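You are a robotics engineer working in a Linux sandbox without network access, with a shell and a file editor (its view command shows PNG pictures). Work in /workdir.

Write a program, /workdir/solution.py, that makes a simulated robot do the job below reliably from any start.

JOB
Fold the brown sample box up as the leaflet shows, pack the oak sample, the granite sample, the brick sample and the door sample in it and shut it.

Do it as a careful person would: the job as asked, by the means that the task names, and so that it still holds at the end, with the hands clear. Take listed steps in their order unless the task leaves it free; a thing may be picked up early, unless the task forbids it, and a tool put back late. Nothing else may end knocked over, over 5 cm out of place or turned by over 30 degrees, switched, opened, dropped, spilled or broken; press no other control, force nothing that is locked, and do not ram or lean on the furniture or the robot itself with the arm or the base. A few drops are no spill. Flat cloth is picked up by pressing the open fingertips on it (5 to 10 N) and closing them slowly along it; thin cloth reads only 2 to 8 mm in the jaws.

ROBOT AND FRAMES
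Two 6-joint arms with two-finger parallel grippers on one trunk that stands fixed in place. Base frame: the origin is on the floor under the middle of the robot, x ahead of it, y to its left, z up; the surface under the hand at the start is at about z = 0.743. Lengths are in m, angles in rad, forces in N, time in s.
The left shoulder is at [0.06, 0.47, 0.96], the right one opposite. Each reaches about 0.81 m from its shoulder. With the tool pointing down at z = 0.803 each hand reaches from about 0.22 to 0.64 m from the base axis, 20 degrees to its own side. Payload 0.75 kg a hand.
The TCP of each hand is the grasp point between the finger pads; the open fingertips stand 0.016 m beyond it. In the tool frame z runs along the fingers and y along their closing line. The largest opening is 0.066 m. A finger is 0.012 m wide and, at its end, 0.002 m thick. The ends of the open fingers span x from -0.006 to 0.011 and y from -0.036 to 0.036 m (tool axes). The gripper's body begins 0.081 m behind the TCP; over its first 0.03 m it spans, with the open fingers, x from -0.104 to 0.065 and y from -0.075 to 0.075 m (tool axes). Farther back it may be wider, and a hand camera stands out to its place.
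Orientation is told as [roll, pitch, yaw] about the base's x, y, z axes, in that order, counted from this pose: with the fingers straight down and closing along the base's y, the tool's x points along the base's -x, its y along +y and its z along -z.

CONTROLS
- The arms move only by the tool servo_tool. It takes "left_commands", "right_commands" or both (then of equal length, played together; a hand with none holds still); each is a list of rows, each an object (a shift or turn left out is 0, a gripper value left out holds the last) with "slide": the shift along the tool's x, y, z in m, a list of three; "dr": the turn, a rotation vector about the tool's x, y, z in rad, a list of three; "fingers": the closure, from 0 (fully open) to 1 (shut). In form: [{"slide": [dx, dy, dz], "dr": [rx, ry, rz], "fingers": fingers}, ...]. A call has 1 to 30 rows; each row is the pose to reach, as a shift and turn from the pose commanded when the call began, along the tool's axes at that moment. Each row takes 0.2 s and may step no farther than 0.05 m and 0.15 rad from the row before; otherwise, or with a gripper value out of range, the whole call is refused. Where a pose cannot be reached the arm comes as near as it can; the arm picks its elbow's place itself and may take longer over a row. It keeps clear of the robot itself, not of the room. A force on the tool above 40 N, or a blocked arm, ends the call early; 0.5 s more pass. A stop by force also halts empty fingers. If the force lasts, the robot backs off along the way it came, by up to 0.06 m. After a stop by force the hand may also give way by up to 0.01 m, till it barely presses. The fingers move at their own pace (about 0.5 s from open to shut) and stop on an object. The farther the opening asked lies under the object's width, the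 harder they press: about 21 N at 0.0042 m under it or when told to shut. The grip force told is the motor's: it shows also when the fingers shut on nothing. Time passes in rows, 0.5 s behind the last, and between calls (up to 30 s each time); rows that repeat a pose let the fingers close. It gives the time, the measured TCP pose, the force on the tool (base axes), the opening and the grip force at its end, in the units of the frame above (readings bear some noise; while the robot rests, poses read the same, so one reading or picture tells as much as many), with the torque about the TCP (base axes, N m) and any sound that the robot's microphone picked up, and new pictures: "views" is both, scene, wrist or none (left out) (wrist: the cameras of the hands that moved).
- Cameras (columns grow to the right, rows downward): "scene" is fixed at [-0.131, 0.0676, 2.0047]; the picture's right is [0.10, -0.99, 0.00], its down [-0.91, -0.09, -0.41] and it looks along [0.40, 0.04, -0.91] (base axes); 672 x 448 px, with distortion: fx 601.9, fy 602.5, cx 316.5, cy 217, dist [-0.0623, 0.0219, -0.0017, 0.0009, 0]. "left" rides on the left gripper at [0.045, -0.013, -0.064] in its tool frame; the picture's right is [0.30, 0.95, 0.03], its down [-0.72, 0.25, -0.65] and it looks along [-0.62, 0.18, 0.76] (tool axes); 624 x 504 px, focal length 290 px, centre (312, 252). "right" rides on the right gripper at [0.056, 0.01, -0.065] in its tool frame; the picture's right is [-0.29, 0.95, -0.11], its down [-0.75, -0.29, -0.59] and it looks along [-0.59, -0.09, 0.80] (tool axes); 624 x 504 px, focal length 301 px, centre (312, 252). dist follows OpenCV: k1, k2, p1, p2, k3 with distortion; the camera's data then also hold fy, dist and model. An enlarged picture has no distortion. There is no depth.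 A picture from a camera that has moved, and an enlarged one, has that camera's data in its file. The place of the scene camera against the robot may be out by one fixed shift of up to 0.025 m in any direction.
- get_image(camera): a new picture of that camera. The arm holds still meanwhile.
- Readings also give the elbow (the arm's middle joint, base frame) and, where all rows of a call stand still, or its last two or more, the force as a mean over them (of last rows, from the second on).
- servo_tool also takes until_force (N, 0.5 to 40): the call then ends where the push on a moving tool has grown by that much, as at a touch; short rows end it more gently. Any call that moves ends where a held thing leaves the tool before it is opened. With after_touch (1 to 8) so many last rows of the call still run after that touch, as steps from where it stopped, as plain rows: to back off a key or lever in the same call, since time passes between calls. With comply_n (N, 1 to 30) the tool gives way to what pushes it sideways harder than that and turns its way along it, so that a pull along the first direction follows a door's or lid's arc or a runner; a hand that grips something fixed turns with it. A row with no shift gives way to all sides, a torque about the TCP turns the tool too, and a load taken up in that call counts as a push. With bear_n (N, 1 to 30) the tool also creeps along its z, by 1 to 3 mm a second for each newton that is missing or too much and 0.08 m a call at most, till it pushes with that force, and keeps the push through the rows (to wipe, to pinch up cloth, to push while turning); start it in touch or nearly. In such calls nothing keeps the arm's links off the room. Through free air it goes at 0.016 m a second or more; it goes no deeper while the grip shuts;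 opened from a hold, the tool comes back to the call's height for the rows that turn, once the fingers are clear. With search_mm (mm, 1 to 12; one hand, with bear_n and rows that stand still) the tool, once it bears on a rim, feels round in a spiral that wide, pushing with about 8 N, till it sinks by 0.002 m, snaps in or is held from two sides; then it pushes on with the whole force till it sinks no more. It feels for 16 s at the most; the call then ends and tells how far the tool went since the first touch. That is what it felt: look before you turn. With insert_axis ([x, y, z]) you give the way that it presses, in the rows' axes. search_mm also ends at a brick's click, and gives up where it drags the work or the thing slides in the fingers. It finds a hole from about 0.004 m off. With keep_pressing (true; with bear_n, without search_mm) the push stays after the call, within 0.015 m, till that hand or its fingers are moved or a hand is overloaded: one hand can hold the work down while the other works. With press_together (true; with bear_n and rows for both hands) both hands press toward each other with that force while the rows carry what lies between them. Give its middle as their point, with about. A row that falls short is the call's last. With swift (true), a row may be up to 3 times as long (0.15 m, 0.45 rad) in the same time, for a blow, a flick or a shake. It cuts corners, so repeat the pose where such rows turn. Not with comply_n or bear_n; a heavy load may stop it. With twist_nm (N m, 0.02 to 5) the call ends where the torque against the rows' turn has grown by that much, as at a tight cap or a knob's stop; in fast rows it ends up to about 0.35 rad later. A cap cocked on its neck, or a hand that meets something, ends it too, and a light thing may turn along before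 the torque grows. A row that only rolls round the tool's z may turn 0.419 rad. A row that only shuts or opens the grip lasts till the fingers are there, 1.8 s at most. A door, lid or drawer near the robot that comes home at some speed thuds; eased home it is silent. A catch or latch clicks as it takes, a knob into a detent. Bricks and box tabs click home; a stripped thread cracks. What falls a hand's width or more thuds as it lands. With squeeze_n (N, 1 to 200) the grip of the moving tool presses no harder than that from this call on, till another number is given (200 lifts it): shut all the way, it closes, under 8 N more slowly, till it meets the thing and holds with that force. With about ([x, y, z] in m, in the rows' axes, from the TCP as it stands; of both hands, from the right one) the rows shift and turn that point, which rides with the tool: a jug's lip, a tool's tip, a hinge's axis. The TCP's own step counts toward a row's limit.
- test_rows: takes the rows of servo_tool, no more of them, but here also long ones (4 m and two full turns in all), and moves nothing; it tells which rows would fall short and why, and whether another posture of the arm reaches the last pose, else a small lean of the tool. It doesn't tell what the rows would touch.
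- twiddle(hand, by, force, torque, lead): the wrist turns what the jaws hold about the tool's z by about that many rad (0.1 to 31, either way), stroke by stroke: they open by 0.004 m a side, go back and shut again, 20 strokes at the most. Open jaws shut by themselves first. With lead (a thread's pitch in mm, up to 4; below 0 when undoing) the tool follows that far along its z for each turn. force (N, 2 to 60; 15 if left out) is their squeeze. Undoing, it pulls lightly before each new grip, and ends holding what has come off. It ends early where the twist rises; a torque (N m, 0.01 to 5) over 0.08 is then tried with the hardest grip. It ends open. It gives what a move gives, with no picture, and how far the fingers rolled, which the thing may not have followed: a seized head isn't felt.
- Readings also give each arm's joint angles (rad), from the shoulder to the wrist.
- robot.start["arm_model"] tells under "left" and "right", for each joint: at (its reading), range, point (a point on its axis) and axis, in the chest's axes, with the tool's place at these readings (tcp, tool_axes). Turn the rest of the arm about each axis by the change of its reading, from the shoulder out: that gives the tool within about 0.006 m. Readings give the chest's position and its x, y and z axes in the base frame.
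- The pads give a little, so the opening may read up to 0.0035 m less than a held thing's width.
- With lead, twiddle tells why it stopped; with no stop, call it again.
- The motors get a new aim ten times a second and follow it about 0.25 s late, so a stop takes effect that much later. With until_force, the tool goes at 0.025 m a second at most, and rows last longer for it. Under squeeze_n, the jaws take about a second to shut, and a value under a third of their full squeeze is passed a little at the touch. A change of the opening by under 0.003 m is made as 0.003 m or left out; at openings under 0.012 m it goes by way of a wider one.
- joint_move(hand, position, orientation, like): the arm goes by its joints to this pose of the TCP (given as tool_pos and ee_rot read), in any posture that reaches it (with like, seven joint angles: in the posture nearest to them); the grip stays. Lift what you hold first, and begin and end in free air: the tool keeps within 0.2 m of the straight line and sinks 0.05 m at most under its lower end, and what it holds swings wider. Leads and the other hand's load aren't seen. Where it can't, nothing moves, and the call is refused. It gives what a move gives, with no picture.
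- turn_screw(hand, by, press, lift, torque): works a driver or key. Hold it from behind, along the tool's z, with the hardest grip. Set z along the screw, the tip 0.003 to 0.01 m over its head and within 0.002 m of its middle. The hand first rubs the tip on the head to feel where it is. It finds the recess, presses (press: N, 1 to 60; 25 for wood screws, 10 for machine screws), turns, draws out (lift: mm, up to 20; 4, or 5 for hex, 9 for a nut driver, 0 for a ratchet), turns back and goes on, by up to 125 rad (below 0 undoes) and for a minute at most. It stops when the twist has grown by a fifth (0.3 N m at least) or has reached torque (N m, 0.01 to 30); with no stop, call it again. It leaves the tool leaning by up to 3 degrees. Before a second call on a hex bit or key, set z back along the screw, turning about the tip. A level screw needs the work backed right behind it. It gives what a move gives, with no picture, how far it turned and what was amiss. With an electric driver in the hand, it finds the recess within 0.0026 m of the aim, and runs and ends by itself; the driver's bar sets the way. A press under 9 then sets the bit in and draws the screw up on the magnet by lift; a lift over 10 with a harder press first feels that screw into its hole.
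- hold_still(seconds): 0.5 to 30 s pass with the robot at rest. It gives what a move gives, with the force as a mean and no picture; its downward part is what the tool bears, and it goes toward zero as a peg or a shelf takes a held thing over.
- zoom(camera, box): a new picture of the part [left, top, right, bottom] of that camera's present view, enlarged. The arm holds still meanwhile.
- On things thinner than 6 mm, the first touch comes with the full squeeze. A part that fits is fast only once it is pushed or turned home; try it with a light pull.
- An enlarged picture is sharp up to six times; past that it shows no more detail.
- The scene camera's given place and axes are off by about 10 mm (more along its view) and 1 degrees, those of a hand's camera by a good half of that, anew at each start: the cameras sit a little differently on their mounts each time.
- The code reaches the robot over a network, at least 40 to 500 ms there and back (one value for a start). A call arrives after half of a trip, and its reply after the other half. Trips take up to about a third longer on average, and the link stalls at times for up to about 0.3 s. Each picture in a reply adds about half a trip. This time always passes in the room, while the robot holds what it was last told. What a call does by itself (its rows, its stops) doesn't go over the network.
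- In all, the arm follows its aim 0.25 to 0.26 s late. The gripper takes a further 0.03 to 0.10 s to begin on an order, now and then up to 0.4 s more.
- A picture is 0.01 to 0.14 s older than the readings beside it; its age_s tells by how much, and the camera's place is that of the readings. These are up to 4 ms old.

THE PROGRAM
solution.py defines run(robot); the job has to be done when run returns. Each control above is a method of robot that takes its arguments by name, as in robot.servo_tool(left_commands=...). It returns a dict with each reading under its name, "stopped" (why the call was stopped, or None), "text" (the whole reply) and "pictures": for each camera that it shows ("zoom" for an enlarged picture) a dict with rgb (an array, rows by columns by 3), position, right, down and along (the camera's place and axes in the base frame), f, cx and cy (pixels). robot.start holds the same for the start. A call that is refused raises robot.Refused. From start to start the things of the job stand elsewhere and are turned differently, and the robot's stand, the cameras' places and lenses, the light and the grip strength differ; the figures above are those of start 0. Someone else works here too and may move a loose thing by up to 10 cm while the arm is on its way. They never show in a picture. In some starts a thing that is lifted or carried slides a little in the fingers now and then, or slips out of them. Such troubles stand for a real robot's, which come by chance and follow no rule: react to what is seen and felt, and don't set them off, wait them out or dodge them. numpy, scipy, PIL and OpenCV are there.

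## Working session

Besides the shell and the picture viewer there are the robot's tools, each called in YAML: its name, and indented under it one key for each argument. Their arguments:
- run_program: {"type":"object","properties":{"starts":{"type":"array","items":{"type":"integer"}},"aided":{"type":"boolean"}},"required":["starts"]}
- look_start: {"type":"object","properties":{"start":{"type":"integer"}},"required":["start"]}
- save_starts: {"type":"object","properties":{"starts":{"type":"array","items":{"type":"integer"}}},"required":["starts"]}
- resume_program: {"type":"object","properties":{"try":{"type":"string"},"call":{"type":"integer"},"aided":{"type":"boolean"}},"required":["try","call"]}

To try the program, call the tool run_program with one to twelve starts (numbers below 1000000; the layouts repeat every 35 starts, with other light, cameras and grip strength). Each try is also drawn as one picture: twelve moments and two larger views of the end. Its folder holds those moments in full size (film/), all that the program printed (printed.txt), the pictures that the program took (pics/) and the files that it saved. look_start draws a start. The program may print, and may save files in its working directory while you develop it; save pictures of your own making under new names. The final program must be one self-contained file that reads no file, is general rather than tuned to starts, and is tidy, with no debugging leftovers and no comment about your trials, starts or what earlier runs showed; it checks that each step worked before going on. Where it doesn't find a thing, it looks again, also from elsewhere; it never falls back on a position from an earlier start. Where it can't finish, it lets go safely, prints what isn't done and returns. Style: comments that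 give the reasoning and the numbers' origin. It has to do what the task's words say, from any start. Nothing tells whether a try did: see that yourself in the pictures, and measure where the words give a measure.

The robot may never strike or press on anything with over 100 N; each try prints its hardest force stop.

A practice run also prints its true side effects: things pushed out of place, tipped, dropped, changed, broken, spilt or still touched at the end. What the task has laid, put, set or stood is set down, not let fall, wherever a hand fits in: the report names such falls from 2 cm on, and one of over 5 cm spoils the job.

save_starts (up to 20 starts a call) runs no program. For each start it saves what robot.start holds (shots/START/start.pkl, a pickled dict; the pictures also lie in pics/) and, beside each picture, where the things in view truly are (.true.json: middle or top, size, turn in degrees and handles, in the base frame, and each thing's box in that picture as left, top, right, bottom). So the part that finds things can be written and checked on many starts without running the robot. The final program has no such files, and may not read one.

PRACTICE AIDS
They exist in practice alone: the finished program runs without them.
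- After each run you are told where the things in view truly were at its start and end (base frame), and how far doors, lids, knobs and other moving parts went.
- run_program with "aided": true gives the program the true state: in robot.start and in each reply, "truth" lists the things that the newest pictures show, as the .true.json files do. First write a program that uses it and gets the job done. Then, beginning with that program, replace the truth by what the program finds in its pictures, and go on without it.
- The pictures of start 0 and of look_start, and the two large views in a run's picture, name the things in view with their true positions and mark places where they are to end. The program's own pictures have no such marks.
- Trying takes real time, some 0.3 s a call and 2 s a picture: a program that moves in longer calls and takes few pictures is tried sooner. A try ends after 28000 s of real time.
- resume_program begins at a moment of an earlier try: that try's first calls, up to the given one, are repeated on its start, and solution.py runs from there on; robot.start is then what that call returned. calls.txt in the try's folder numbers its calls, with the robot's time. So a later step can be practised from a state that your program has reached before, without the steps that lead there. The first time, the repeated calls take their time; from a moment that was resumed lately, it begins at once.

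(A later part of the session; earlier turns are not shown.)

```bash
cd /workdir && cat src/p9_job.py
```

```text
# ----------------------------------------------------------------------------------------------------- packing

SAMPLES = 4
# Holds on a sample, in its frame: across its width, upright or leaning along it to reach farther, and tilted by as
# much as its thickness allows.  The pads' middle lies 3 mm along the hand's x.
HOLDS = np.array([shift((4 * sin(lean), 0, 7 + abs(tilt) / 3)) @ turn(X, tilt)
                  @ hand_pose((0, 0, 0), (sin(lean), 0, -cos(lean)), flip * Y) @ shift(-3 * X)
                  for tilt, lean, flip in product((0, -10, 10), (0, -20, 20, -35, 35, -45, 45), (1, -1))])
UPRIGHT = HOLDS[:2]


def slant(poses):
    return np.degrees(np.arccos(-poses[..., 2, 2]))


def with_run_up(poses):
    """Each pose, after the one from which the hand sees what it is about to take."""
    return np.stack([raised(poses, 15) @ shift(-60 * Z), poses], -3)


def slot(number, width):
    """A sample's pose in the tray.  Two by two, they leave 14 mm for a finger and 9 mm for the lid's wings."""
    x, y = ((1, 1), (-1, 1), (1, -1), (-1, -1))[number]
    return shift((43 * x, 1.5 + (width / 2 + 7) * y, CARD))


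class Packer(Bench):
    """Finding the samples, bringing them within the left hand's reach and laying them in the tray."""

    def __init__(self, robot):
        super().__init__(robot)
        self.packed, self.carried = [], None

    def samples_in(self, views, xs, ys):
        """The samples that the views show on the table, within the grid xs by ys."""
        found = []
        for at, _ in sample_spots(views, self.box.z, xs, ys):
            fit = fit_sample(views, at, self.box.z)
            if is_sample(fit) and all(norm(fit.thing.values[:2] - other.values[:2]) > 35 for other in found):
                found.append(fit.thing)
        return found

    def for_samples(self, arm, view):
        for thing in (self.box, self.room.leaflet):
            for solid in thing.solids():
                view.hide(moved(thing.pose, (solid[:, None] + grid((-4, 4), (-4, 4), [0])).reshape(-1, 3)))
        view.seek_samples(arm.table_colour, self.box.z)
        return view

    def find_samples(self):
        """Look over the table, from more and more places, till all samples that are not yet packed are found."""
        views = []
        for arm, standpoints in (
                (self.right, [((420, -160), 20), ((460, 0), 110), ((340, -40), -30)]),
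                (self.right, [((580, -150), 60), ((280, -240), 80), ((450, -300), -20)]),
                (self.left, [((330, 130), -30), ((520, 150), -90), ((400, 350), 30)])):
            self.park(self.left if arm is self.right else self.right)
            for at, roll in standpoints:
                offset = 340 * Z - 70 * np.r_[unit(at - SHOULDER[arm.side][:2]), 0]
                views.append(self.for_samples(arm, self.view_from(arm, np.r_[at, self.box.z], offset, roll)))
            self.room.samples = self.samples_in(views, range(180, 760, 8), range(-380, 420, 8))
            if len(self.room.samples) >= SAMPLES - len(self.packed):
                break
        self.park(arm)
        del self.room.samples[SAMPLES - len(self.packed):]
        for sample in self.room.samples:
            self.room.bears(sample.corners())

    def free_round(self, points):
        """How far points on the table are from the box, from all else and from the table's known edge."""
        corners = moved(inv(self.box.pose), self.box.corners())[:, :2]
        local = moved(inv(self.box.pose), points)[..., :2]
        from_box = np.maximum(corners.min(0) - local, local - corners.max(0)).max(-1)
        return np.minimum.reduce([from_box, self.room.gap(points), self.room.footing(points) + 10])

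    def reach_for(self, arm, sample, hold):
        """Go close to a hold on a sample, measure the sample from there and return it as it lies now."""
        self.park(self.left if arm is self.right else self.right)
        self.travel(arm, with_run_up(sample.pose @ hold)[0], WIDEST)
        views = [self.for_samples(arm, self.picture(arm))]
        fit = refine(views, search(views, sample, 15, 12, 3, 3), (5, 5, 5, 1.5, 1.5, 1), (0.3, 0.001), (16, 8, 5))
        if not is_sample(fit):
            raise Setback("a sample is no longer where it was")
        return fit.thing

    def take(self, arm, sample, hold):
        sample = self.reach_for(arm, sample, hold)
        grasp, width = sample.pose @ hold, sample.values[4]
        arm.move(grasp @ shift(-30 * Z), pace=12)
        arm.settle(2)
        arm.move(grasp, pace=7)
        arm.squeeze = 200
        arm.fingers(0)
        if abs(arm.opening() + 1.5 - width) > 7:
            raise Setback("the fingers have not got hold of a sample")
        self.carried = (arm, grasp)

    def carry(self, arm, T):
        """Carry the held sample over the tray's walls, and lower it till it bears."""
        behind_lid = moved(inv(self.box.pose), self.carried[1][:3, 3])[1] > 60
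        arm.travel(raised(T, 65), self.box.z + (200 if behind_lid else 76), holding=True)
        arm.settle(holding=True)
        arm.move(raised(T, 12), pace=10, holding=True)
        arm.follow([Way(T, None, 3)] * 2, pace=4, holding=True)

    def release(self, arm):
        self.carried = None
        arm.let_go(min(arm.opening() + 10, WIDEST), 60)

    def fetch(self, arm, sample, hold):
        """Lay a sample where the left hand can take it upright."""
        places = grid(range(250, 521, 20), range(-100, 301, 20), range(0, 360, 30))
        poses = lying(places, sample.z)
        leeway = np.minimum.reduce([self.room.leeway(arm, with_run_up(poses @ hold)),
                                    self.room.leeway(self.left, with_run_up(poses[:, None] @ UPRIGHT)).max(1) - 5,
                                    self.free_round(poses[:, :3, 3]) - 50])
        if leeway.max() < 0:
            raise Setback("there is no room to hand a sample over")
        turning = abs(posture(arm.side, poses @ hold) - posture(arm.side, sample.pose @ hold)).sum(1)
        place = places[(np.minimum(3 * leeway, 60) - 4 * turning).argmax()]
        self.take(arm, sample, hold)
        self.carry(arm, lying(place, sample.z) @ hold)
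        self.release(arm)
        return sample.changed(np.r_[place, sample.values[3:]])

    def draw_near(self, sample):
        """Draw a sample that cannot be gripped 45 mm toward the table's middle: with the fingertips hooked behind
        it or, failing room for that, pressed on it, where they slip by about half the way."""
        options, at = [], sample.pose[:3, 3]
        for arm, lean, flip, aside, hooked in product((self.left, self.right), (-20, 0, 20, 35, 45), (1, -1),
                                                      (-60, -30, 0, 30, 60), (True, False)):
            outward = unit((at - SHOULDER[arm.side]) * (1, 1, 0))
            way = np.r_[polar(1, heading((380, 0, 0) - at) + aside), 0]
            behind = abs(way @ sample.pose[:3, :2]) @ sample.values[3:5] / 2 + 16 + max(lean, 0) / 4 if hooked else 8
            start = hand_pose(at - behind * way + (9 if hooked else sample.values[5]) * Z,
                              outward * sin(lean) - Z * cos(lean), flip * np.cross(Z, outward))
            end = shift((45 + 15 * hooked) * way) @ start
            leeway = min(self.room.leeway(arm, np.r_[with_run_up(start), [end]]), self.free_round(at + 45 * way) - 40)
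            worth = min(3 * leeway, 15) + 12 * hooked - abs(aside) / 10 - abs(lean) / 20
            options.append((worth, leeway, arm, inv(sample.pose) @ [start, end], 0 if hooked else 14))
        _, leeway, arm, touches, press = max(options, key=lambda option: option[0])
        if leeway < -6:
            raise Setback("a sample lies out of reach")
        start, end = self.reach_for(arm, sample, touches[0]).pose @ touches
        arm.follow([Way(raised(start, 25), 16)] * 3 + [Way(start)] + [Way(start, None, press)] * 2, pace=8)
        arm.move(end, press=press, pace=8)
        arm.rise(40, pace=8)

    def lay_in_tray(self, sample, hold):
        arm = self.left
        self.take(arm, sample, hold)
        place = self.box.pose @ slot(len(self.packed), arm.opening() + 1.5)
        self.carry(arm, place @ UPRIGHT[self.room.leeway(arm, with_run_up(place @ UPRIGHT)).argmax()])
        if (arm.at() - arm.aim())[2, 3] > 8:
            raise Setback("a sample does not go down into the tray")
        self.release(arm)
        self.packed.append(Sample(np.r_[place[:2, 3], self.box.values[2], sample.values[3:]], place[2, 3]))

    def handle(self, sample):
        """Take a sample one stage on: into the tray if the left hand can take it upright, else nearer."""
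        for arm, holds in ((self.left, UPRIGHT), (self.right, HOLDS), (self.left, HOLDS)):
            leeway = self.room.leeway(arm, with_run_up(sample.pose @ holds))
            if leeway.max() > -4:
                hold = holds[(np.minimum(2 * leeway, 20) - slant(holds) / 6 - 50 * abs(holds[:, 2, 1])).argmax()]
                if holds is UPRIGHT:
                    self.lay_in_tray(sample, hold)
                else:
                    self.room.samples.append(self.fetch(arm, sample, hold))
                return
        self.draw_near(sample)


class Job(Folder, Packer):
    """The steps of the job.  Each looks at what it has done, and may be begun anew after a setback."""

    def fold_flap(self, name, enough, aim, farthest):
        self.focus, top = PANELS[name].crease[:3, 3] * (0.5, 0.85, 1), aim / KEEPS
        for _ in range(8):
            if self.box[name] >= enough:
                return
            if self.box[name] < 12:
                self.pry_up(name)
            else:
                self.bend(name, top)
                top = min(top + 4, farthest)
            self.look()
        raise Setback(f"the {name} does not stay folded")

    def fold_ear(self, name, enough, aim):
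        self.focus, top = PANELS[name].crease[:3, 3] * (0.5, 0.9, 0) + 25 * Z, aim / KEEPS
        for _ in range(4):
            if self.box[name] >= enough:
                return
            self.turn_ear(name, top)
            top += 5
            self.look()
        raise Setback(f"the {name} does not stay folded")

    def raise_front(self):
        self.focus = (0, -80, 30)
        if self.box["front wall"] < 30:
            self.tip_forward()
            self.look()
        if self.box["front wall"] < 30:
            raise Setback("the front wall has not come up")

    def lock_front(self):
        self.focus = (0, -80, 30)
        if not self.front_locked:
            self.roll_front()
            self.look()
        if not self.front_locked:
            raise Setback("the inner wall's tabs have not clicked home")

    def crease_back(self):
        self.focus = (0, 80, 40)
        if self.box["bottom"] < 20:
            self.swing_tray(94, 38)
            self.look()
        if self.box["bottom"] < 20:
            raise Setback("the back wall has not been creased")

    def set_tray_down(self):
        self.focus = (0, 80, 40)
        if self.box["bottom"] > 10:
            self.swing_tray(0)
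            self.look()
        if self.box["back wall"] < 15:
            raise Setback("the tray does not stand on the table")

    def place_tray(self):
        def over_slots(box, style):
            grasps = [box.pose @ slot(number, 50) @ UPRIGHT[int(style.flip < 0)] for number in range(SAMPLES)]
            return [Way(raised(T, height), WIDEST) for T in grasps for height in (100, 0)]

        self.focus = 20 * Z
        self.approach(over_slots, left_of=110)

    def pack(self, count):
        """Go on till this many samples are in the tray, always with the one nearest to the left arm."""
        for _ in range(10):
            if len(self.packed) + len(self.room.samples) < SAMPLES:
                self.find_samples()
            if len(self.packed) >= count:
                self.look()
                return
            if not self.room.samples:
                raise Setback("a sample was not found")
            self.room.samples.sort(key=lambda sample: norm(sample.values[:2] - SHOULDER["left"][:2]))
            self.handle(self.room.samples.pop(0))
        raise Setback("a sample could not be brought to the tray")

    def shut(self):
        self.focus = 40 * Z
        self.close_lid()
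        self.look()

    def let_go(self):
        """Free both hands.  A sample that is still held is laid back where it was taken."""
        if self.carried and self.carried[0].opening() > 12:
            self.carry(*self.carried)
        self.carried = None
        for arm in (self.left, self.right):
            if arm.aim()[2, 3] < TABLE_ABOUT + 200:
                arm.let_go(min(arm.opening() + 30, WIDEST), 40)

    def attempt(self, step):
        """Do a step.  After a setback, let go, look how things stand and begin it anew."""
        for tries in range(3):
            try:
                if tries:
                    self.let_go()
                if tries and step != self.survey:
                    self.park(self.right)
                    self.look()
                return step()
            except (Setback, self.robot.Refused) as setback:
                reason = setback
        raise GiveUp(reason)

    def steps(self):
        sides = ("far", "near")
        return ([self.survey, self.find_samples]
                + [partial(self.fold_flap, f"{side} side", 78, 83.5, 141) for side in sides]
                + [partial(self.fold_ear, f"{side} front ear", 77, 85) for side in sides]
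                + [self.raise_front, self.lock_front]
                + [partial(self.fold_ear, f"{side} back ear", 81, 89) for side in sides]
                + [self.crease_back]
                + [partial(self.fold_flap, f"{side} wing", 91, 98, 174) for side in sides]
                + [partial(self.fold_flap, "tuck", 58, 65, 115), self.set_tray_down, self.place_tray]
                + [partial(self.pack, count + 1) for count in range(SAMPLES)] + [self.shut])
```

```bash
cd /workdir && cat src/p8_folding.py src/p7_bench.py
```

```text
# ----------------------------------------------------------------------------------------------------- folding

LEANS = (0, -8, 8, -16, 16, -24, 24)
# A crease keeps this share of the angle to which it was bent, if it is held there: it creeps for some 10 s.
KEEPS, CREEP_TIME = 0.6, 10


def joined(stages):
    return lambda box, style: sum(stages(box, style), [])


class Folder(Bench):
    """The ways of folding.  The box weighs next to nothing, so in each the table takes the counter force."""

    def let_creep(self):
        self.robot.hold_still(seconds=CREEP_TIME)

    def lean_share(self, style):
        """Which fingertip bears the hand: 1 for the outer one alone, -1 for the inner one."""
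        axes, force = self.left.at()[:3, :3], self.left.reading("ft_force")
        torque = 1e3 * self.left.reading("torque") - np.cross(TIP_BEYOND_TCP * axes[:, 2], force)
        return torque @ np.cross(style.flip * axes[:, 1], Z) / max(force[2], 12) / (self.left.opening() / 2)

    def pry_up(self, name):
        """Start a flap that lies flat.  One fingertip stands behind its crease, the other on the table at its
        edge; they squeeze, and as the hand leans over the crease, friction takes the edge along."""
        arm, width, press = self.left, PANELS[name].width, 22
        wide = min(WIDEST, width + 14)
        tilt = -np.degrees(CARD / wide) - 1

        def way(box, style, tilt, opening, grip=None, press=press):
            foot = (width + 4.5 - wide - max(tilt, 0) / 15, CARD / 2)
            return Way(across(box.crease(name), style, foot, 90 + tilt, -opening / 2), grip, press)

        def plan(box, style):
            ways = [way(box, style, t, wide) for t in (tilt, 15, 30, 45)]
            return [Way(raised(ways[0].pose, 25), wide)] + ways

        style = self.approach(plan, LEANS[:5])
        at = partial(way, self.box, style)
        arm.squeeze = 15
        arm.move(raised(at(tilt, wide).pose, 10), pace=6)
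        arm.settle()
        arm.follow([at(tilt, wide, press=3)], pace=4)
        # The outer fingertip lands first.  Lean back till the inner one bears most: then both are down.  It must
        # bear 25 N, or its friction (0.6) cannot hold the squeeze.
        for _ in range(10):
            arm.bear([at(tilt, wide)], 26, 28, pace=4, planted=True)
            share = self.lean_share(style)
            if share > -0.35:
                tilt += 0.8 + 0.6 * min(share, 1)
            elif arm.reading("ft_force")[2] > 23:
                break
        arm.bear([at(tilt, wide - d, width - 3) for d in (1, 3, 4.5, 4.5, 4.5)], 26, 28, per_call=5, planted=True)
        held = arm.opening()
        self.expect({name: 18})
        for tilt in np.r_[tilt + np.arange(1.5, 12, 2), np.linspace(tilt + 15, 44, 7)]:
            arm.bear([at(tilt, held)], 25, 27, planted=True)
            if arm.opening() < width - 2:  # A fingertip has slipped.
                break
        if arm.reading("grasp_force") > 4:
            self.let_creep()
        # The flap is eased back before it is let go, or it would kick the box away.
        arm.follow(sweep(lambda tilt, press: at(tilt, held, None, press), [(tilt, press - 3), (tilt / 2, 6)], 6),
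                   planted=True)
        arm.follow([Way(raised(arm.aim(), 3), WIDEST)] * 3 + [Way(raised(arm.aim(), 30))], pace=8)

    def bend(self, name, top):
        """Pull a started flap upright between the closing fingers, and bend it over to the angle top."""
        arm, width = self.left, PANELS[name].width

        def stages(box, style):
            crease, start = box.crease(name), min(box[name], 90)
            depth = min(14, width * sin(start))
            radius = width - depth

            def wedge(angle, spare):
                # The outer finger lies against the flap's edge, the inner one's tip on its face.
                opening = CARD + depth / np.tan(np.radians(angle))
                tip = polar(width, angle, CARD / 2) - (0, depth)
                return Way(across(crease, style, tip, 90, min(opening, WIDEST - max(spare, 0)) / 2), opening + spare)

            def over(angle, direction, opening, grip, press):
                return Way(across(crease, style, polar(radius, angle, CARD / 2), direction, opening / 2), grip, press)

            # Leaning past 141 degrees, the hand would come close to the table.  To go farther it opens and stands
            # up again, and its upper fingertip alone presses the flap down.
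            spare, rest, firm = 12 if start < 60 else 28, KEEPS * top + 4, (min(top, 141), min(top, 141), CARD, 0, 4)
            onward = [[firm, (rest, rest, CARD, 0, 0)]] if top <= 141 else [
                [firm, (145, 120, 20, 20, 7), (150, 100, 24, 24, 8), (top, 92, 24, 24, 8)],
                [(top, 92, 24, 24, 8), (140, 100, 24, 24, 5), (120, 110, 20, 20, 2), (rest, rest, 20, 20, 0)]]
            return ([Way(raised(wedge(start, spare).pose, 25), wedge(start, spare).width)],
                    sweep(wedge, [(start, spare), (start, -3)], 3) + sweep(wedge, [(start, -3), (90, -3)], 20),
                    sweep(over, [(90, 90, CARD, 0, 0), firm]), *(sweep(over, keys) for keys in onward))

        style = self.approach(joined(stages), LEANS)
        _, upright, *onward, back = stages(self.box, style)
        arm.settle()
        self.expect({name: KEEPS * top})
        arm.follow(upright, pace=6)
        self.pinch()
        for ways in onward:
            arm.follow(ways)
            self.let_creep()
        arm.follow(back)
        arm.let_go(34, 35)

    def turn_ear(self, name, top):
        """Take an ear from above and turn it in.  The right hand rests on the box, which would turn along."""
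        def stages(box, style):
            crease, start = box.crease(name), box[name]
            up = np.sign(crease[2, 1])

            def way(angle, above=0, grip=0):
                return Way(crease @ turn(Y, -angle) @ hand_pose((33, up * (11 + above), 0), -up * Y, style.flip * Z),
                           grip, 2 * (grip == 0))

            return ([way(start, 30, 28), way(start, 0, 28)],
                    sweep(way, [[start], [top]], 28), sweep(way, [[top], [KEEPS * top + 3]], 10))

        arm, style = self.left, self.approach(joined(stages), steadied=True)
        down, round_, back = stages(self.box, style)
        arm.follow(down, pace=8)
        arm.settle(2)
        self.pinch()
        self.expect({name: KEEPS * top})
        arm.follow(round_)
        self.let_creep()
        arm.follow(back)
        arm.let_go(30, 35)
        self.park(self.right)

    def tip_forward(self):
        """Crease the front wall by tipping the box over on it.  The grip on the near side is only a pivot: the
        hand drags it forward over the crease and presses down beyond it."""
        def stages(box, style):
            crease, side, corners = box.crease("front wall"), box.crease("near side"), box.corners()
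            along = (inv(crease) @ side)[1, 3]

            def way(tilt, direction, drag, press):
                motion = crease @ shift(drag * X) @ turn(Y, tilt)
                back = crease[:3, :3] @ (cos(direction), 0, sin(direction))
                return Way(hand_pose(moved(motion, (-16, along, 41)) - 13 * back, -back, style.flip * crease[:3, 1]),
                           0, press, moved(motion @ inv(crease), corners))

            ways = sweep(way, [(0, 108, 0, 0), (20, 73, 15, 3), (45, 53, 30, 16), (70, 46, 35, 16), (92, 46, 35, 8)])
            hold = turn(side[:3, 1], 90 - box["near side"], side[:3, 3]) @ ways[0].pose
            return ([Way(raised(hold, 40), 28), Way(hold)], ways,
                    sweep(way, [(92, 46, 35, 8), (50, 88, 35, 0), (0, 138, 35, 0)]))

        arm, style = self.left, self.approach(joined(stages))
        down, over, back = stages(self.box, style)
        arm.follow(down, pace=8)
        arm.settle()
        self.pinch()
        self.box.values[:2] = moved(self.box.pose, -35 * Y)[:2]
        self.expect({"front wall": KEEPS * 90})
        arm.bear(over, -99, 26, per_call=8)
        self.let_creep()
        arm.bear(back, -99, 26, per_call=8)
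        arm.fingers(28)
        arm.rise(60, pace=12)

    def roll_front(self):
        """Stand the front wall against the ears, roll the inner wall over them and click its tabs home."""
        def stages(box, style):
            crease, wall = box.crease("front wall"), box["front wall"]
            inner = wall + box["wall top"] + box["inner wall"]

            def way(finger, wall, inner, reach, direction, opening, drag=-4, press=0):
                # One fingertip (1: the outer, -1: the inner) lies on the inner wall, this reach from its crease.
                tip = polar(55, wall) + polar(7, min(inner, 168)) + polar(reach, inner, CARD / 2) - (drag, 0)
                return Way(across(crease, style, tip, direction, finger * opening / 2),
                           opening * (opening > CARD), press)

            def pinching(height, direction, opening, grip, press):
                return Way(across(crease, style, (0, height), direction, opening / 2), grip, press)

            upright, curled = max(inner, 100), (92, 162, 12, 162, CARD, -10, 8)
            return ([way(1, wall, inner, reach, inner, CARD, 0)._replace(width=30) for reach in (70, 12)],
                    # Curl it over in the grip, till it slopes so little that a fingertip does not slide on it.
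                    sweep(partial(way, 1), [(wall, inner, 12, inner, CARD, 0, 0),
                                            (92, upright, 12, upright, CARD, -20, 1), curled], 10),
                    # The outer finger presses it level while the inner one slips out from under it.  It presses
                    # close to the two creases, so that the first bends too: else the tabs would stay too high.
                    sweep(partial(way, 1, 92), [curled[1:6], (178, 11, 152, 32, -4), (184, 11, 115, 60, -4),
                                                (184, 11, 62, 60, -4), (184, 11, 62, 18, -4), (184, 11, 88, 18, -4)]),
                    # The inner finger takes over, the outer one steps down behind the wall, and both close.
                    sweep(partial(way, -1, 92), [(182, 29, 90, 18), (186, 29, 118, 18), (186, 29, 110, 66),
                                                 (188, 29, 72, 66)]),
                    sweep(partial(way, -1, 92), [(188, 29, 72, 66, -4, 5), (192, 29, 75, 42, -2, 5),
                                                 (215, 31, 88, 37, 0, 6), (230, 35, 90, 32, 0, 6)])
                    + sweep(pinching, [(31, 90, 32, 32, 5), (18, 96, 27, 27, 2)], 6),
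                    sweep(pinching, [(18, 96, 27, 27, 2), (15, 98, 20, 0, 2), (15, 90, 10, 0, 4)], 6),
                    # Leaning in and pressing, the inner fingertip drags the tabs down into their slots.
                    sweep(pinching, [(15, 90, 10, 0, 4), (13, 98, 10, 0, 6), (5, 98, 10, 0, 6), (5, 99, 10, 0, 6),
                                     (13, 90, 10, 0, 2)], 4),
                    sweep(pinching, [(13, 90, 18, 18, 0)] * 2 + [(19, 90, 18, 18, 0)] + [(19, 90, 10, 0, 0)] * 2, 3))

        arm, style = self.left, self.approach(joined(stages), LEANS)
        reach, curl, level, change, lower, close, seat, new_grip = stages(self.box, style)
        arm.follow(reach, pace=8)
        arm.settle()
        self.pinch()
        arm.heard = ""
        self.expect(*({"front wall": a, "wall top": b, "inner wall": c}
                      for a, b, c in ((90, 80, 100), (45, 25, 35), (48, 40, 5), (52, 45, 55))))
        arm.follow(curl)
        arm.keep_height(level, 10)
        arm.keep_height(change, 9)
        arm.bear(lower, -99, 28, per_call=6)
        self.let_creep()
        arm.bear(close, -99, 28, per_call=6)
        for ways in [seat] + [new_grip + seat] * 3:
            if arm.heard.count("click") < 2 and arm.opening() < 14:
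                arm.bear(ways, -99, 26, per_call=4)
        self.front_locked = "click" in arm.heard
        arm.let_go(44, 70)

    def swing_tray(self, *angles):
        """Take the tray by its front wall and swing it about the back wall's crease to each of these angles."""
        def stages(box, style):
            def way(angle, press):
                tilted = box.folded({"bottom": angle})
                return Way(across(tilted.crease("front wall"), style, (-3.5, 25), 90), 0, press, tilted.corners())

            keys = [(angle, 3 * (angle > 60)) for angle in (box["bottom"], *angles)]
            hold = way(*keys[0]).pose
            return [Way(hold @ shift(-50 * Z), 50), Way(hold)], *(sweep(way, ends, 12) for ends in zip(keys, keys[1:]))

        arm, style = self.left, self.approach(joined(stages), LEANS)
        down, *creasing, last = stages(self.box, style)
        arm.follow(down, pace=8)
        self.pinch(6, 12)
        self.expect({"bottom": angles[-1], "back wall": 0 if angles[-1] else 35})
        for ways in creasing:
            arm.follow(ways)
            self.let_creep()
        arm.follow(last)
        arm.let_go(44, 60)

    def close_lid(self):
        """Swing the lid over with the fingers astride the tuck's fold, squeeze the tuck under so that it passes
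        inside the front wall, and press the lid home.  The right hand keeps the box from sliding meanwhile."""
        def stages(box, style):
            crease, wall = box.crease("back wall"), box["back wall"] - 3

            def way(wall, lid, direction, opening, depth, press):
                # The outer fingertip lies on the lid at this depth behind the fold, aside from the right hand.
                tip = polar(55.1, wall) + polar(153.5, lid, CARD / 2) - polar(depth, max(direction, lid))
                return Way(across(crease, style, tip, direction, opening / 2, -48 * style.flip), opening, press,
                           box.folded({"back wall": wall, "lid": lid - wall}).corners())

            def squeezed(lid, tuck):
                return 88, lid, lid + tuck / 2 - 88, 66 * cos(tuck / 2), 31, 0

            lid = wall + box["lid"]
            first = (wall, lid, np.interp(lid, (32, 70, 96, 120, 150), (75, 105, 125, 125, 86)), 66, 20, 0)
            keys = [(70, 70, 105, 66, 20, 0), (94, 94, 125, 66, 20, 1), (94, 120, 125, 66, 20, 2),
                    (91, 138, 110, 66, 16, 0), (91, 150, 86, 66, 16, 1), (89, 150, 91, 59, 31, 1),
                    squeezed(152, 85), squeezed(154, 110), squeezed(166, 110)]
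            ways = sweep(way, [first] + [key for key in keys if key[1] > min(lid, 149)], 10)
            return ([Way(ways[0].pose @ shift(-75 * Z), WIDEST), ways[0]], ways,
                    sweep(way, [keys[-1], (88, 168, 115, 46, 31, 2)]),
                    sweep(way, [(88, 168, 115, 46, 31, 2), (88, 174, 100, 55, 31, 5), (90, 181, 100, 60, 31, 12)]))

        arm, style = self.left, self.approach(joined(stages), LEANS, steadied=True)
        reach, swing, ease, home = stages(self.box, style)
        arm.follow(reach, pace=10)
        self.expect(*({"back wall": a, "lid": b, "tuck": c}
                      for a, b, c in ((89, 92, 88), (85, 80, 88), (65, 60, 68), (50, 50, 66), (42, 25, 64))))
        arm.bear(swing, -99, 22, per_call=10)
        if (arm.at() - arm.aim())[2, 3] > 6:  # Its edge should now be 10 mm below the top of the wall.
            raise Setback("the tuck has landed on the front wall")
        arm.follow(ease)
        self.park(self.right)
        arm.bear(home, -99, 22, per_call=6)
        self.let_creep()
        arm.rise(60, pace=8)
# ------------------------------------------------------------------------------------- looking and getting ready

TABLE_ABOUT = 743.0
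# Standpoints for calibration: the point of the blank to look at, the camera's offset from it and the hand's roll.
# They begin high, while the arm's error is unknown, and spread over the tilts and rolls that folding needs.
LEFT_STANDPOINTS = [((0, 60), (-90, 0, 330), 0), ((0, 0), (20, -60, 290), -40), ((0, 200), (-40, 90, 280), 40),
                    ((0, 260), (-20, -110, 200), 85), ((-70, 230), (70, 0, 190), 10), ((90, 200), (-140, 0, 170), -10),
                    ((100, 0), (20, 0, 190), 0), ((-100, 0), (-50, -30, 200), 25), ((0, -130), (0, 110, 200), -70),
                    ((0, -120), (-30, -110, 200), -110), ((60, -60), (-130, 0, 210), -170), ((0, 180), (0, 20, 230), -150)]
RIGHT_STANDPOINTS = [((0, -110), (-50, -140, 330), 70), ((0, -130), (-120, -200, 260), 30),
                     ((0, -130), (60, -200, 260), 110), ((0, -140), (0, -60, 240), 150),
                     ((0, -140), (-40, -100, 220), 0), ((0, -140), (0, -260, 220), 80)]
ON_BOTTOM = hand_pose((0, 20, CARD))


class Bench:
    """The robot at the table: what it knows of the things there, and how it looks and gets ready for a step."""

    def __init__(self, robot):
        self.robot = robot
        self.left, self.right = Arm(robot, "left"), Arm(robot, "right")
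        self.box, self.room, self.front_locked = None, None, False
        self.focus, self.outcomes = np.zeros(3), [{}]

    def travel(self, arm, T, width=None, holding=False):
        tops = [self.box.folded(outcome).corners()[:, 2].max() for outcome in self.outcomes]
        top = max(tops) if arm is self.left else self.box.z + 56
        arm.travel(T, max(top + 35, self.box.z + 70), width, holding)

    def park(self, arm):
        T = hand_pose([280, 440 if arm is self.left else -330, 970])
        if norm((arm.aim() - T)[:3, 3]) > 20:
            self.travel(arm, T, WIDEST)

    def picture(self, arm):
        return hand_view(arm, self.robot.get_image(camera=arm.side)["pictures"][arm.side])

    def scene(self, *earlier):
        """A view of the scene camera.  The arms are black, so with earlier pictures they can be taken out."""
        picture = self.robot.get_image(camera="scene")["pictures"]["scene"]
        view = View(picture, camera_pose(picture))
        for other in earlier:
            view.rgb = np.where((other.rgb.sum(-1) > 1.15 * view.rgb.sum(-1))[..., None], other.rgb, view.rgb)
        view.hide_platform()
        return view

    def view_from(self, arm, target, offset, roll=0.0):
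        """Look at the target just past the fingertips, from as near to target + offset as there is room for."""
        sight, options = unit(22 * X - arm.mount[:3, 3] * (1, 0.5, 1)), []
        for change in grid(range(-120, 121, 30), range(-240, 121, 30), (0, 40, 80), (-30, 0, 30)):
            eye = target + offset + change[:3]
            R = (hand_pose(eye, target - eye, np.r_[polar(1, 90 + roll + change[3]), 0])[:3, :3]
                 @ hand_pose(eye, sight)[:3, :3].T)
            options.append((norm(change), pose(R, eye - R @ arm.mount[:3, 3])))
        change, poses = map(np.array, zip(*options))
        leeway = self.room.leeway(arm, poses[:, None])
        if leeway.max() < 15:
            raise Setback("there is no room to look from")
        self.travel(arm, poses[np.where(leeway < 15, np.inf, change).argmin()], WIDEST)
        return self.picture(arm)

    def find_blank(self):
        """Find the flat blank with the scene camera, anywhere within the left arm's reach."""
        views = [self.scene()]
        for arm, y in ((self.right, -330), (self.left, 440), (self.left, 200), (self.left, 650)):
            arm.travel(hand_pose([280, y, 1000]), 1000, WIDEST)
            if arm is self.right:
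                continue
            views.append(self.scene(*views))
            blank = Box(np.r_[380, 260, 0, np.zeros(len(CREASES))], TABLE_ABOUT)
            views[-1].seek_card(views[-1].colours_round(blank)[0])
            blank = search(views[-1:], search(views[-1:], blank, 240, 60, 14, 4), 20, 6, 5, 1.5)
            fit = refine(views[-1:], blank, np.r_[20, 20, 5, blank.values[3:]], (8, 0.012))
            if fit.points > 120:
                return blank, views[-1]
        raise Setback("the flat box was not found")

    def sight_blank(self, arm, standpoints, sightings):
        """Calibrate an arm on the flat blank, from standpoints given as (point of the blank, offset, roll)."""
        for point, offset, roll in standpoints:
            try:
                view = self.view_from(arm, moved(self.box.pose, (*point, 0)), offset, roll)
                sighting = sighting_of(self.box, arm, view)
            except Setback:
                continue
            if sighting:
                sightings.append(sighting)
                self.box = calibrate(list(dict.fromkeys((self.left, arm))), sightings, [], self.box)
        if sum(sighting.arm is arm for sighting in sightings) < 4:
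            raise Setback(f"the {arm.side} hand's camera does not make out the flat box")

    def touch_blank(self, point):
        """The left arm's joint readings with its shut fingers resting on the blank, near this point of it."""
        arm, points = self.left, grid(range(-70, 71, 20), range(-60, 261, 20), [CARD])
        poses = np.array([hand_pose(at) for at in moved(self.box.pose, points)])
        tight = np.maximum(20 - self.room.leeway(arm, poses[:, None]), 0)
        T = poses[(norm(points[:, :2] - point, axis=1) + 20 * tight).argmin()]
        self.travel(arm, raised(T, 40), 0)
        arm.move(raised(T, 10), pace=12)
        for depth in range(0, 13, 3):
            arm.move(raised(T, -depth), press=3, pace=5)
            if arm.reading("ft_force")[2] > 6:  # Friction alone reads as up to 4 N.
                return posture(arm.side, arm.read())
        raise Setback("the box was not felt where it was seen")

    def survey(self):
        """Find the blank, calibrate both arms and the scene camera on it, and find the leaflet."""
        self.box, scene = self.find_blank()
        self.room, sightings = Room(self.box), []
        self.left.error, self.right.error = np.zeros((2, len(Arm.ERROR_SIZE)))
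        self.sight_blank(self.left, LEFT_STANDPOINTS, sightings)
        scene = self.scene(scene)
        self.park(self.left)
        self.sight_blank(self.right, RIGHT_STANDPOINTS, sightings)
        self.park(self.right)
        scene.seek_card(scene.colours_round(self.box)[0])
        seen = search([scene], search([scene], self.box, 80, 6, 8, 2), 10, 3, 4, 1)
        fit = refine([scene], seen, np.r_[20, 20, 5, seen.values[3:]], (8, 0.012))
        scene.eye = self.box.pose @ inv(fit.thing.pose) @ fit.eyes[0]
        for sighting in sightings:
            sighting.view.eye = sighting.arm.camera(sighting.q)
        views = [sighting.view for sighting in sightings] + [scene]
        colours = [view.colours_round(self.box) for view in views]
        for arm in (self.left, self.right):
            arm.card_colour, arm.table_colour = np.median([c for c, s in zip(colours, sightings) if s.arm is arm], 0)
        self.room = Room(self.box)
        leaflet, agreement = find_leaflet(views, colours, self.box)
        if agreement > 0.5:
            self.room.leaflet = leaflet
            self.room.bears(leaflet.corners())
        touches = [self.touch_blank(point) for point in ((60, -40), (0, 40), (40, 220))]
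        self.box = calibrate([self.left, self.right], sightings, touches, self.box)
        self.room.z = self.box.z

    def expect(self, *outcomes):
        """Note at which angles a move may leave some creases, the likeliest first.  The next look decides."""
        self.outcomes = [*outcomes, {name: self.box[name] for name in outcomes[0]}]
        self.box = self.box.folded(outcomes[0])

    def look(self):
        """Measure the box from two sides of the point in focus.  It may have been moved by 10 cm; if it is not
        made out within that, it is looked for farther afield, from higher up."""
        target, views = moved(self.box.pose, self.focus), []
        for offsets, reach, swing, enough in ((((-100, -60, 260), (40, 70, 260)), 130, 30, 0.78),
                                              (((-60, 100, 400), (-60, -100, 400)), 260, 90, 0.66)):
            for offset in sorted(offsets, key=lambda offset: norm(target + offset - self.left.aim()[:3, 3])):
                views.append(self.view_from(self.left, target, offset, self.box.values[2]))
                views[-1].seek_card(self.left.card_colour)
            fits = []
            for outcome in self.outcomes:
                if all(fit.share < 0.88 for fit in fits):  # The right shape has some 0.85 to 0.99 of its outline.
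                    fits.append(measure(views, self.box.folded(outcome), list(outcome), reach, swing))
            fit = max(fits, key=lambda fit: fit.points * fit.share ** 3)
            if fit.points > 60 and fit.share > enough:
                self.box, self.outcomes = fit.thing, [{}]
                return views
        raise Setback("the box does not look as it should")

    def hover(self, way):
        """Go to the first point of a step, and make sure that the box is still where it was."""
        self.travel(self.left, way.pose, WIDEST)
        view, before = self.picture(self.left), self.box.values[:3].copy()
        view.seek_card(self.left.card_colour)
        if in_place(view, self.box) < 0.5:
            self.look()
            if norm((self.box.values[:3] - before) * (1, 1, 3)) > 5:
                raise Setback("the box has been moved")
            self.travel(self.left, way.pose)
        self.left.squeeze = 200
        self.left.fingers(way.width)

    def pinch(self, thinnest=0.8, thickest=5.0):
        self.left.squeeze = 200
        self.left.fingers(0)
        if not thinnest < self.left.opening() < thickest:
            raise Setback("the fingers have not got hold of the card")

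    def handles(self):
        """Hand poses, in the box's frame, that hold it by a standing wall."""
        walls = [(side, 0) for side in ("near side", "far side") if self.box[side] > 70]
        return [inv(self.box.pose) @ across(self.box.crease(wall), Style(0, flip), (middle, 33), 89)
                for (wall, middle), flip in product([("front wall", -3.5)] if self.front_locked else walls, (1, -1))]

    def slide_to(self, place):
        """Slide the box over the table: by a wall, or else under the fingertips, which cannot turn it."""
        arm, ends = self.left, lying([self.box.values[:3], place], self.box.z)
        if self.handles():
            start, goal = ends @ max(self.handles(), key=lambda hold: self.room.leeway(arm, ends @ hold))
            self.hover(Way(start @ shift(-40 * Z), 46))
            arm.move(start, pace=10)
            self.pinch(thickest=12)
            arm.follow([Way(goal)] * 2, pace=14)
        else:
            # The card creeps behind the fingertips by about an eighth of the way.
            start, goal = ends @ ON_BOTTOM
            self.hover(Way(raised(start, 40), WIDEST))
            arm.move(start, press=6, pace=6)
            arm.move(shift((goal - start)[:3, 3] / 8) @ goal, press=12, pace=10)
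        self.box.values[:3] = place
        arm.let_go(max(arm.opening(), 36), 45)

    def rests(self):
        """Poses, in the box's frame, in which the right hand can rest on its front end, leaning away from it."""
        spot, leans = ((-75, 59), (45, 60)) if self.front_locked else ((-182, CARD + 2), (30, 43))
        return np.array([hand_pose((x, *spot), (*polar(sin(lean), toward), -cos(lean)), (*polar(flip, toward + 90), 0))
                         for x, lean, toward, flip in product((-55, 55), leans, (70, 90, 110), (1, -1))])

    def rest_gaps(self, ways):
        """How far the right hand stays from the left one's ways, in each of its rests and coming down to it."""
        poses = inv(self.box.pose) @ np.array([way.pose for way in ways])
        return np.minimum(hands_gap(poses, self.rests()), hands_gap(poses[[0, -1]], raised(self.rests(), 70)))

    def steady(self, ways):
        poses = self.box.pose @ self.rests()
        rest = poses[np.minimum(self.room.leeway(self.right, poses[:, None]), self.rest_gaps(ways)).argmax()]
        self.travel(self.right, raised(rest, 25), 20)
        self.right.move(rest, press=4, pace=5)
        self.right.bear([Way(rest, None, 10)] * 3, 9, 14, per_call=1)

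    def approach(self, plan, leans=(0,), steadied=False, left_of=-np.inf):
        """Put the box where there is room for the ways plan(box, style), go to the first and return the style."""
        def other_needs(boxes):
            holds = boxes[1:, None] @ np.array(self.handles() or [ON_BOTTOM])
            leeway = np.minimum(np.r_[np.inf, self.room.leeway(self.left, holds[:, :, None]).max(1) + 5],
                                moved(boxes, PANELS["bottom"].pieces[0])[..., 1].min(1) - left_of)
            if not steadied:
                return lambda style: leeway
            resting = self.room.leeway(self.right, (boxes[:, None] @ self.rests())[:, :, None])
            return lambda style: np.minimum(leeway, np.minimum(resting, self.rest_gaps(plan(self.box, style))).max(1))

        for slides_left in (3, 2, 1, 0):
            place, style, leeway = self.room.choose(self.left, self.box, plan, leans, bool(self.handles()), other_needs)
            if leeway < -7:
                break
            if norm((place - self.box.values[:3]) * (1, 1, 3)) <= max(0, leeway - 4 * slides_left) / 2:
                self.hover(plan(self.box, style)[0])
                if steadied:
                    self.steady(plan(self.box, style))
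                return style
            if slides_left:
                self.slide_to(place)
                self.look()
        raise Setback("there is no room for this step")
```

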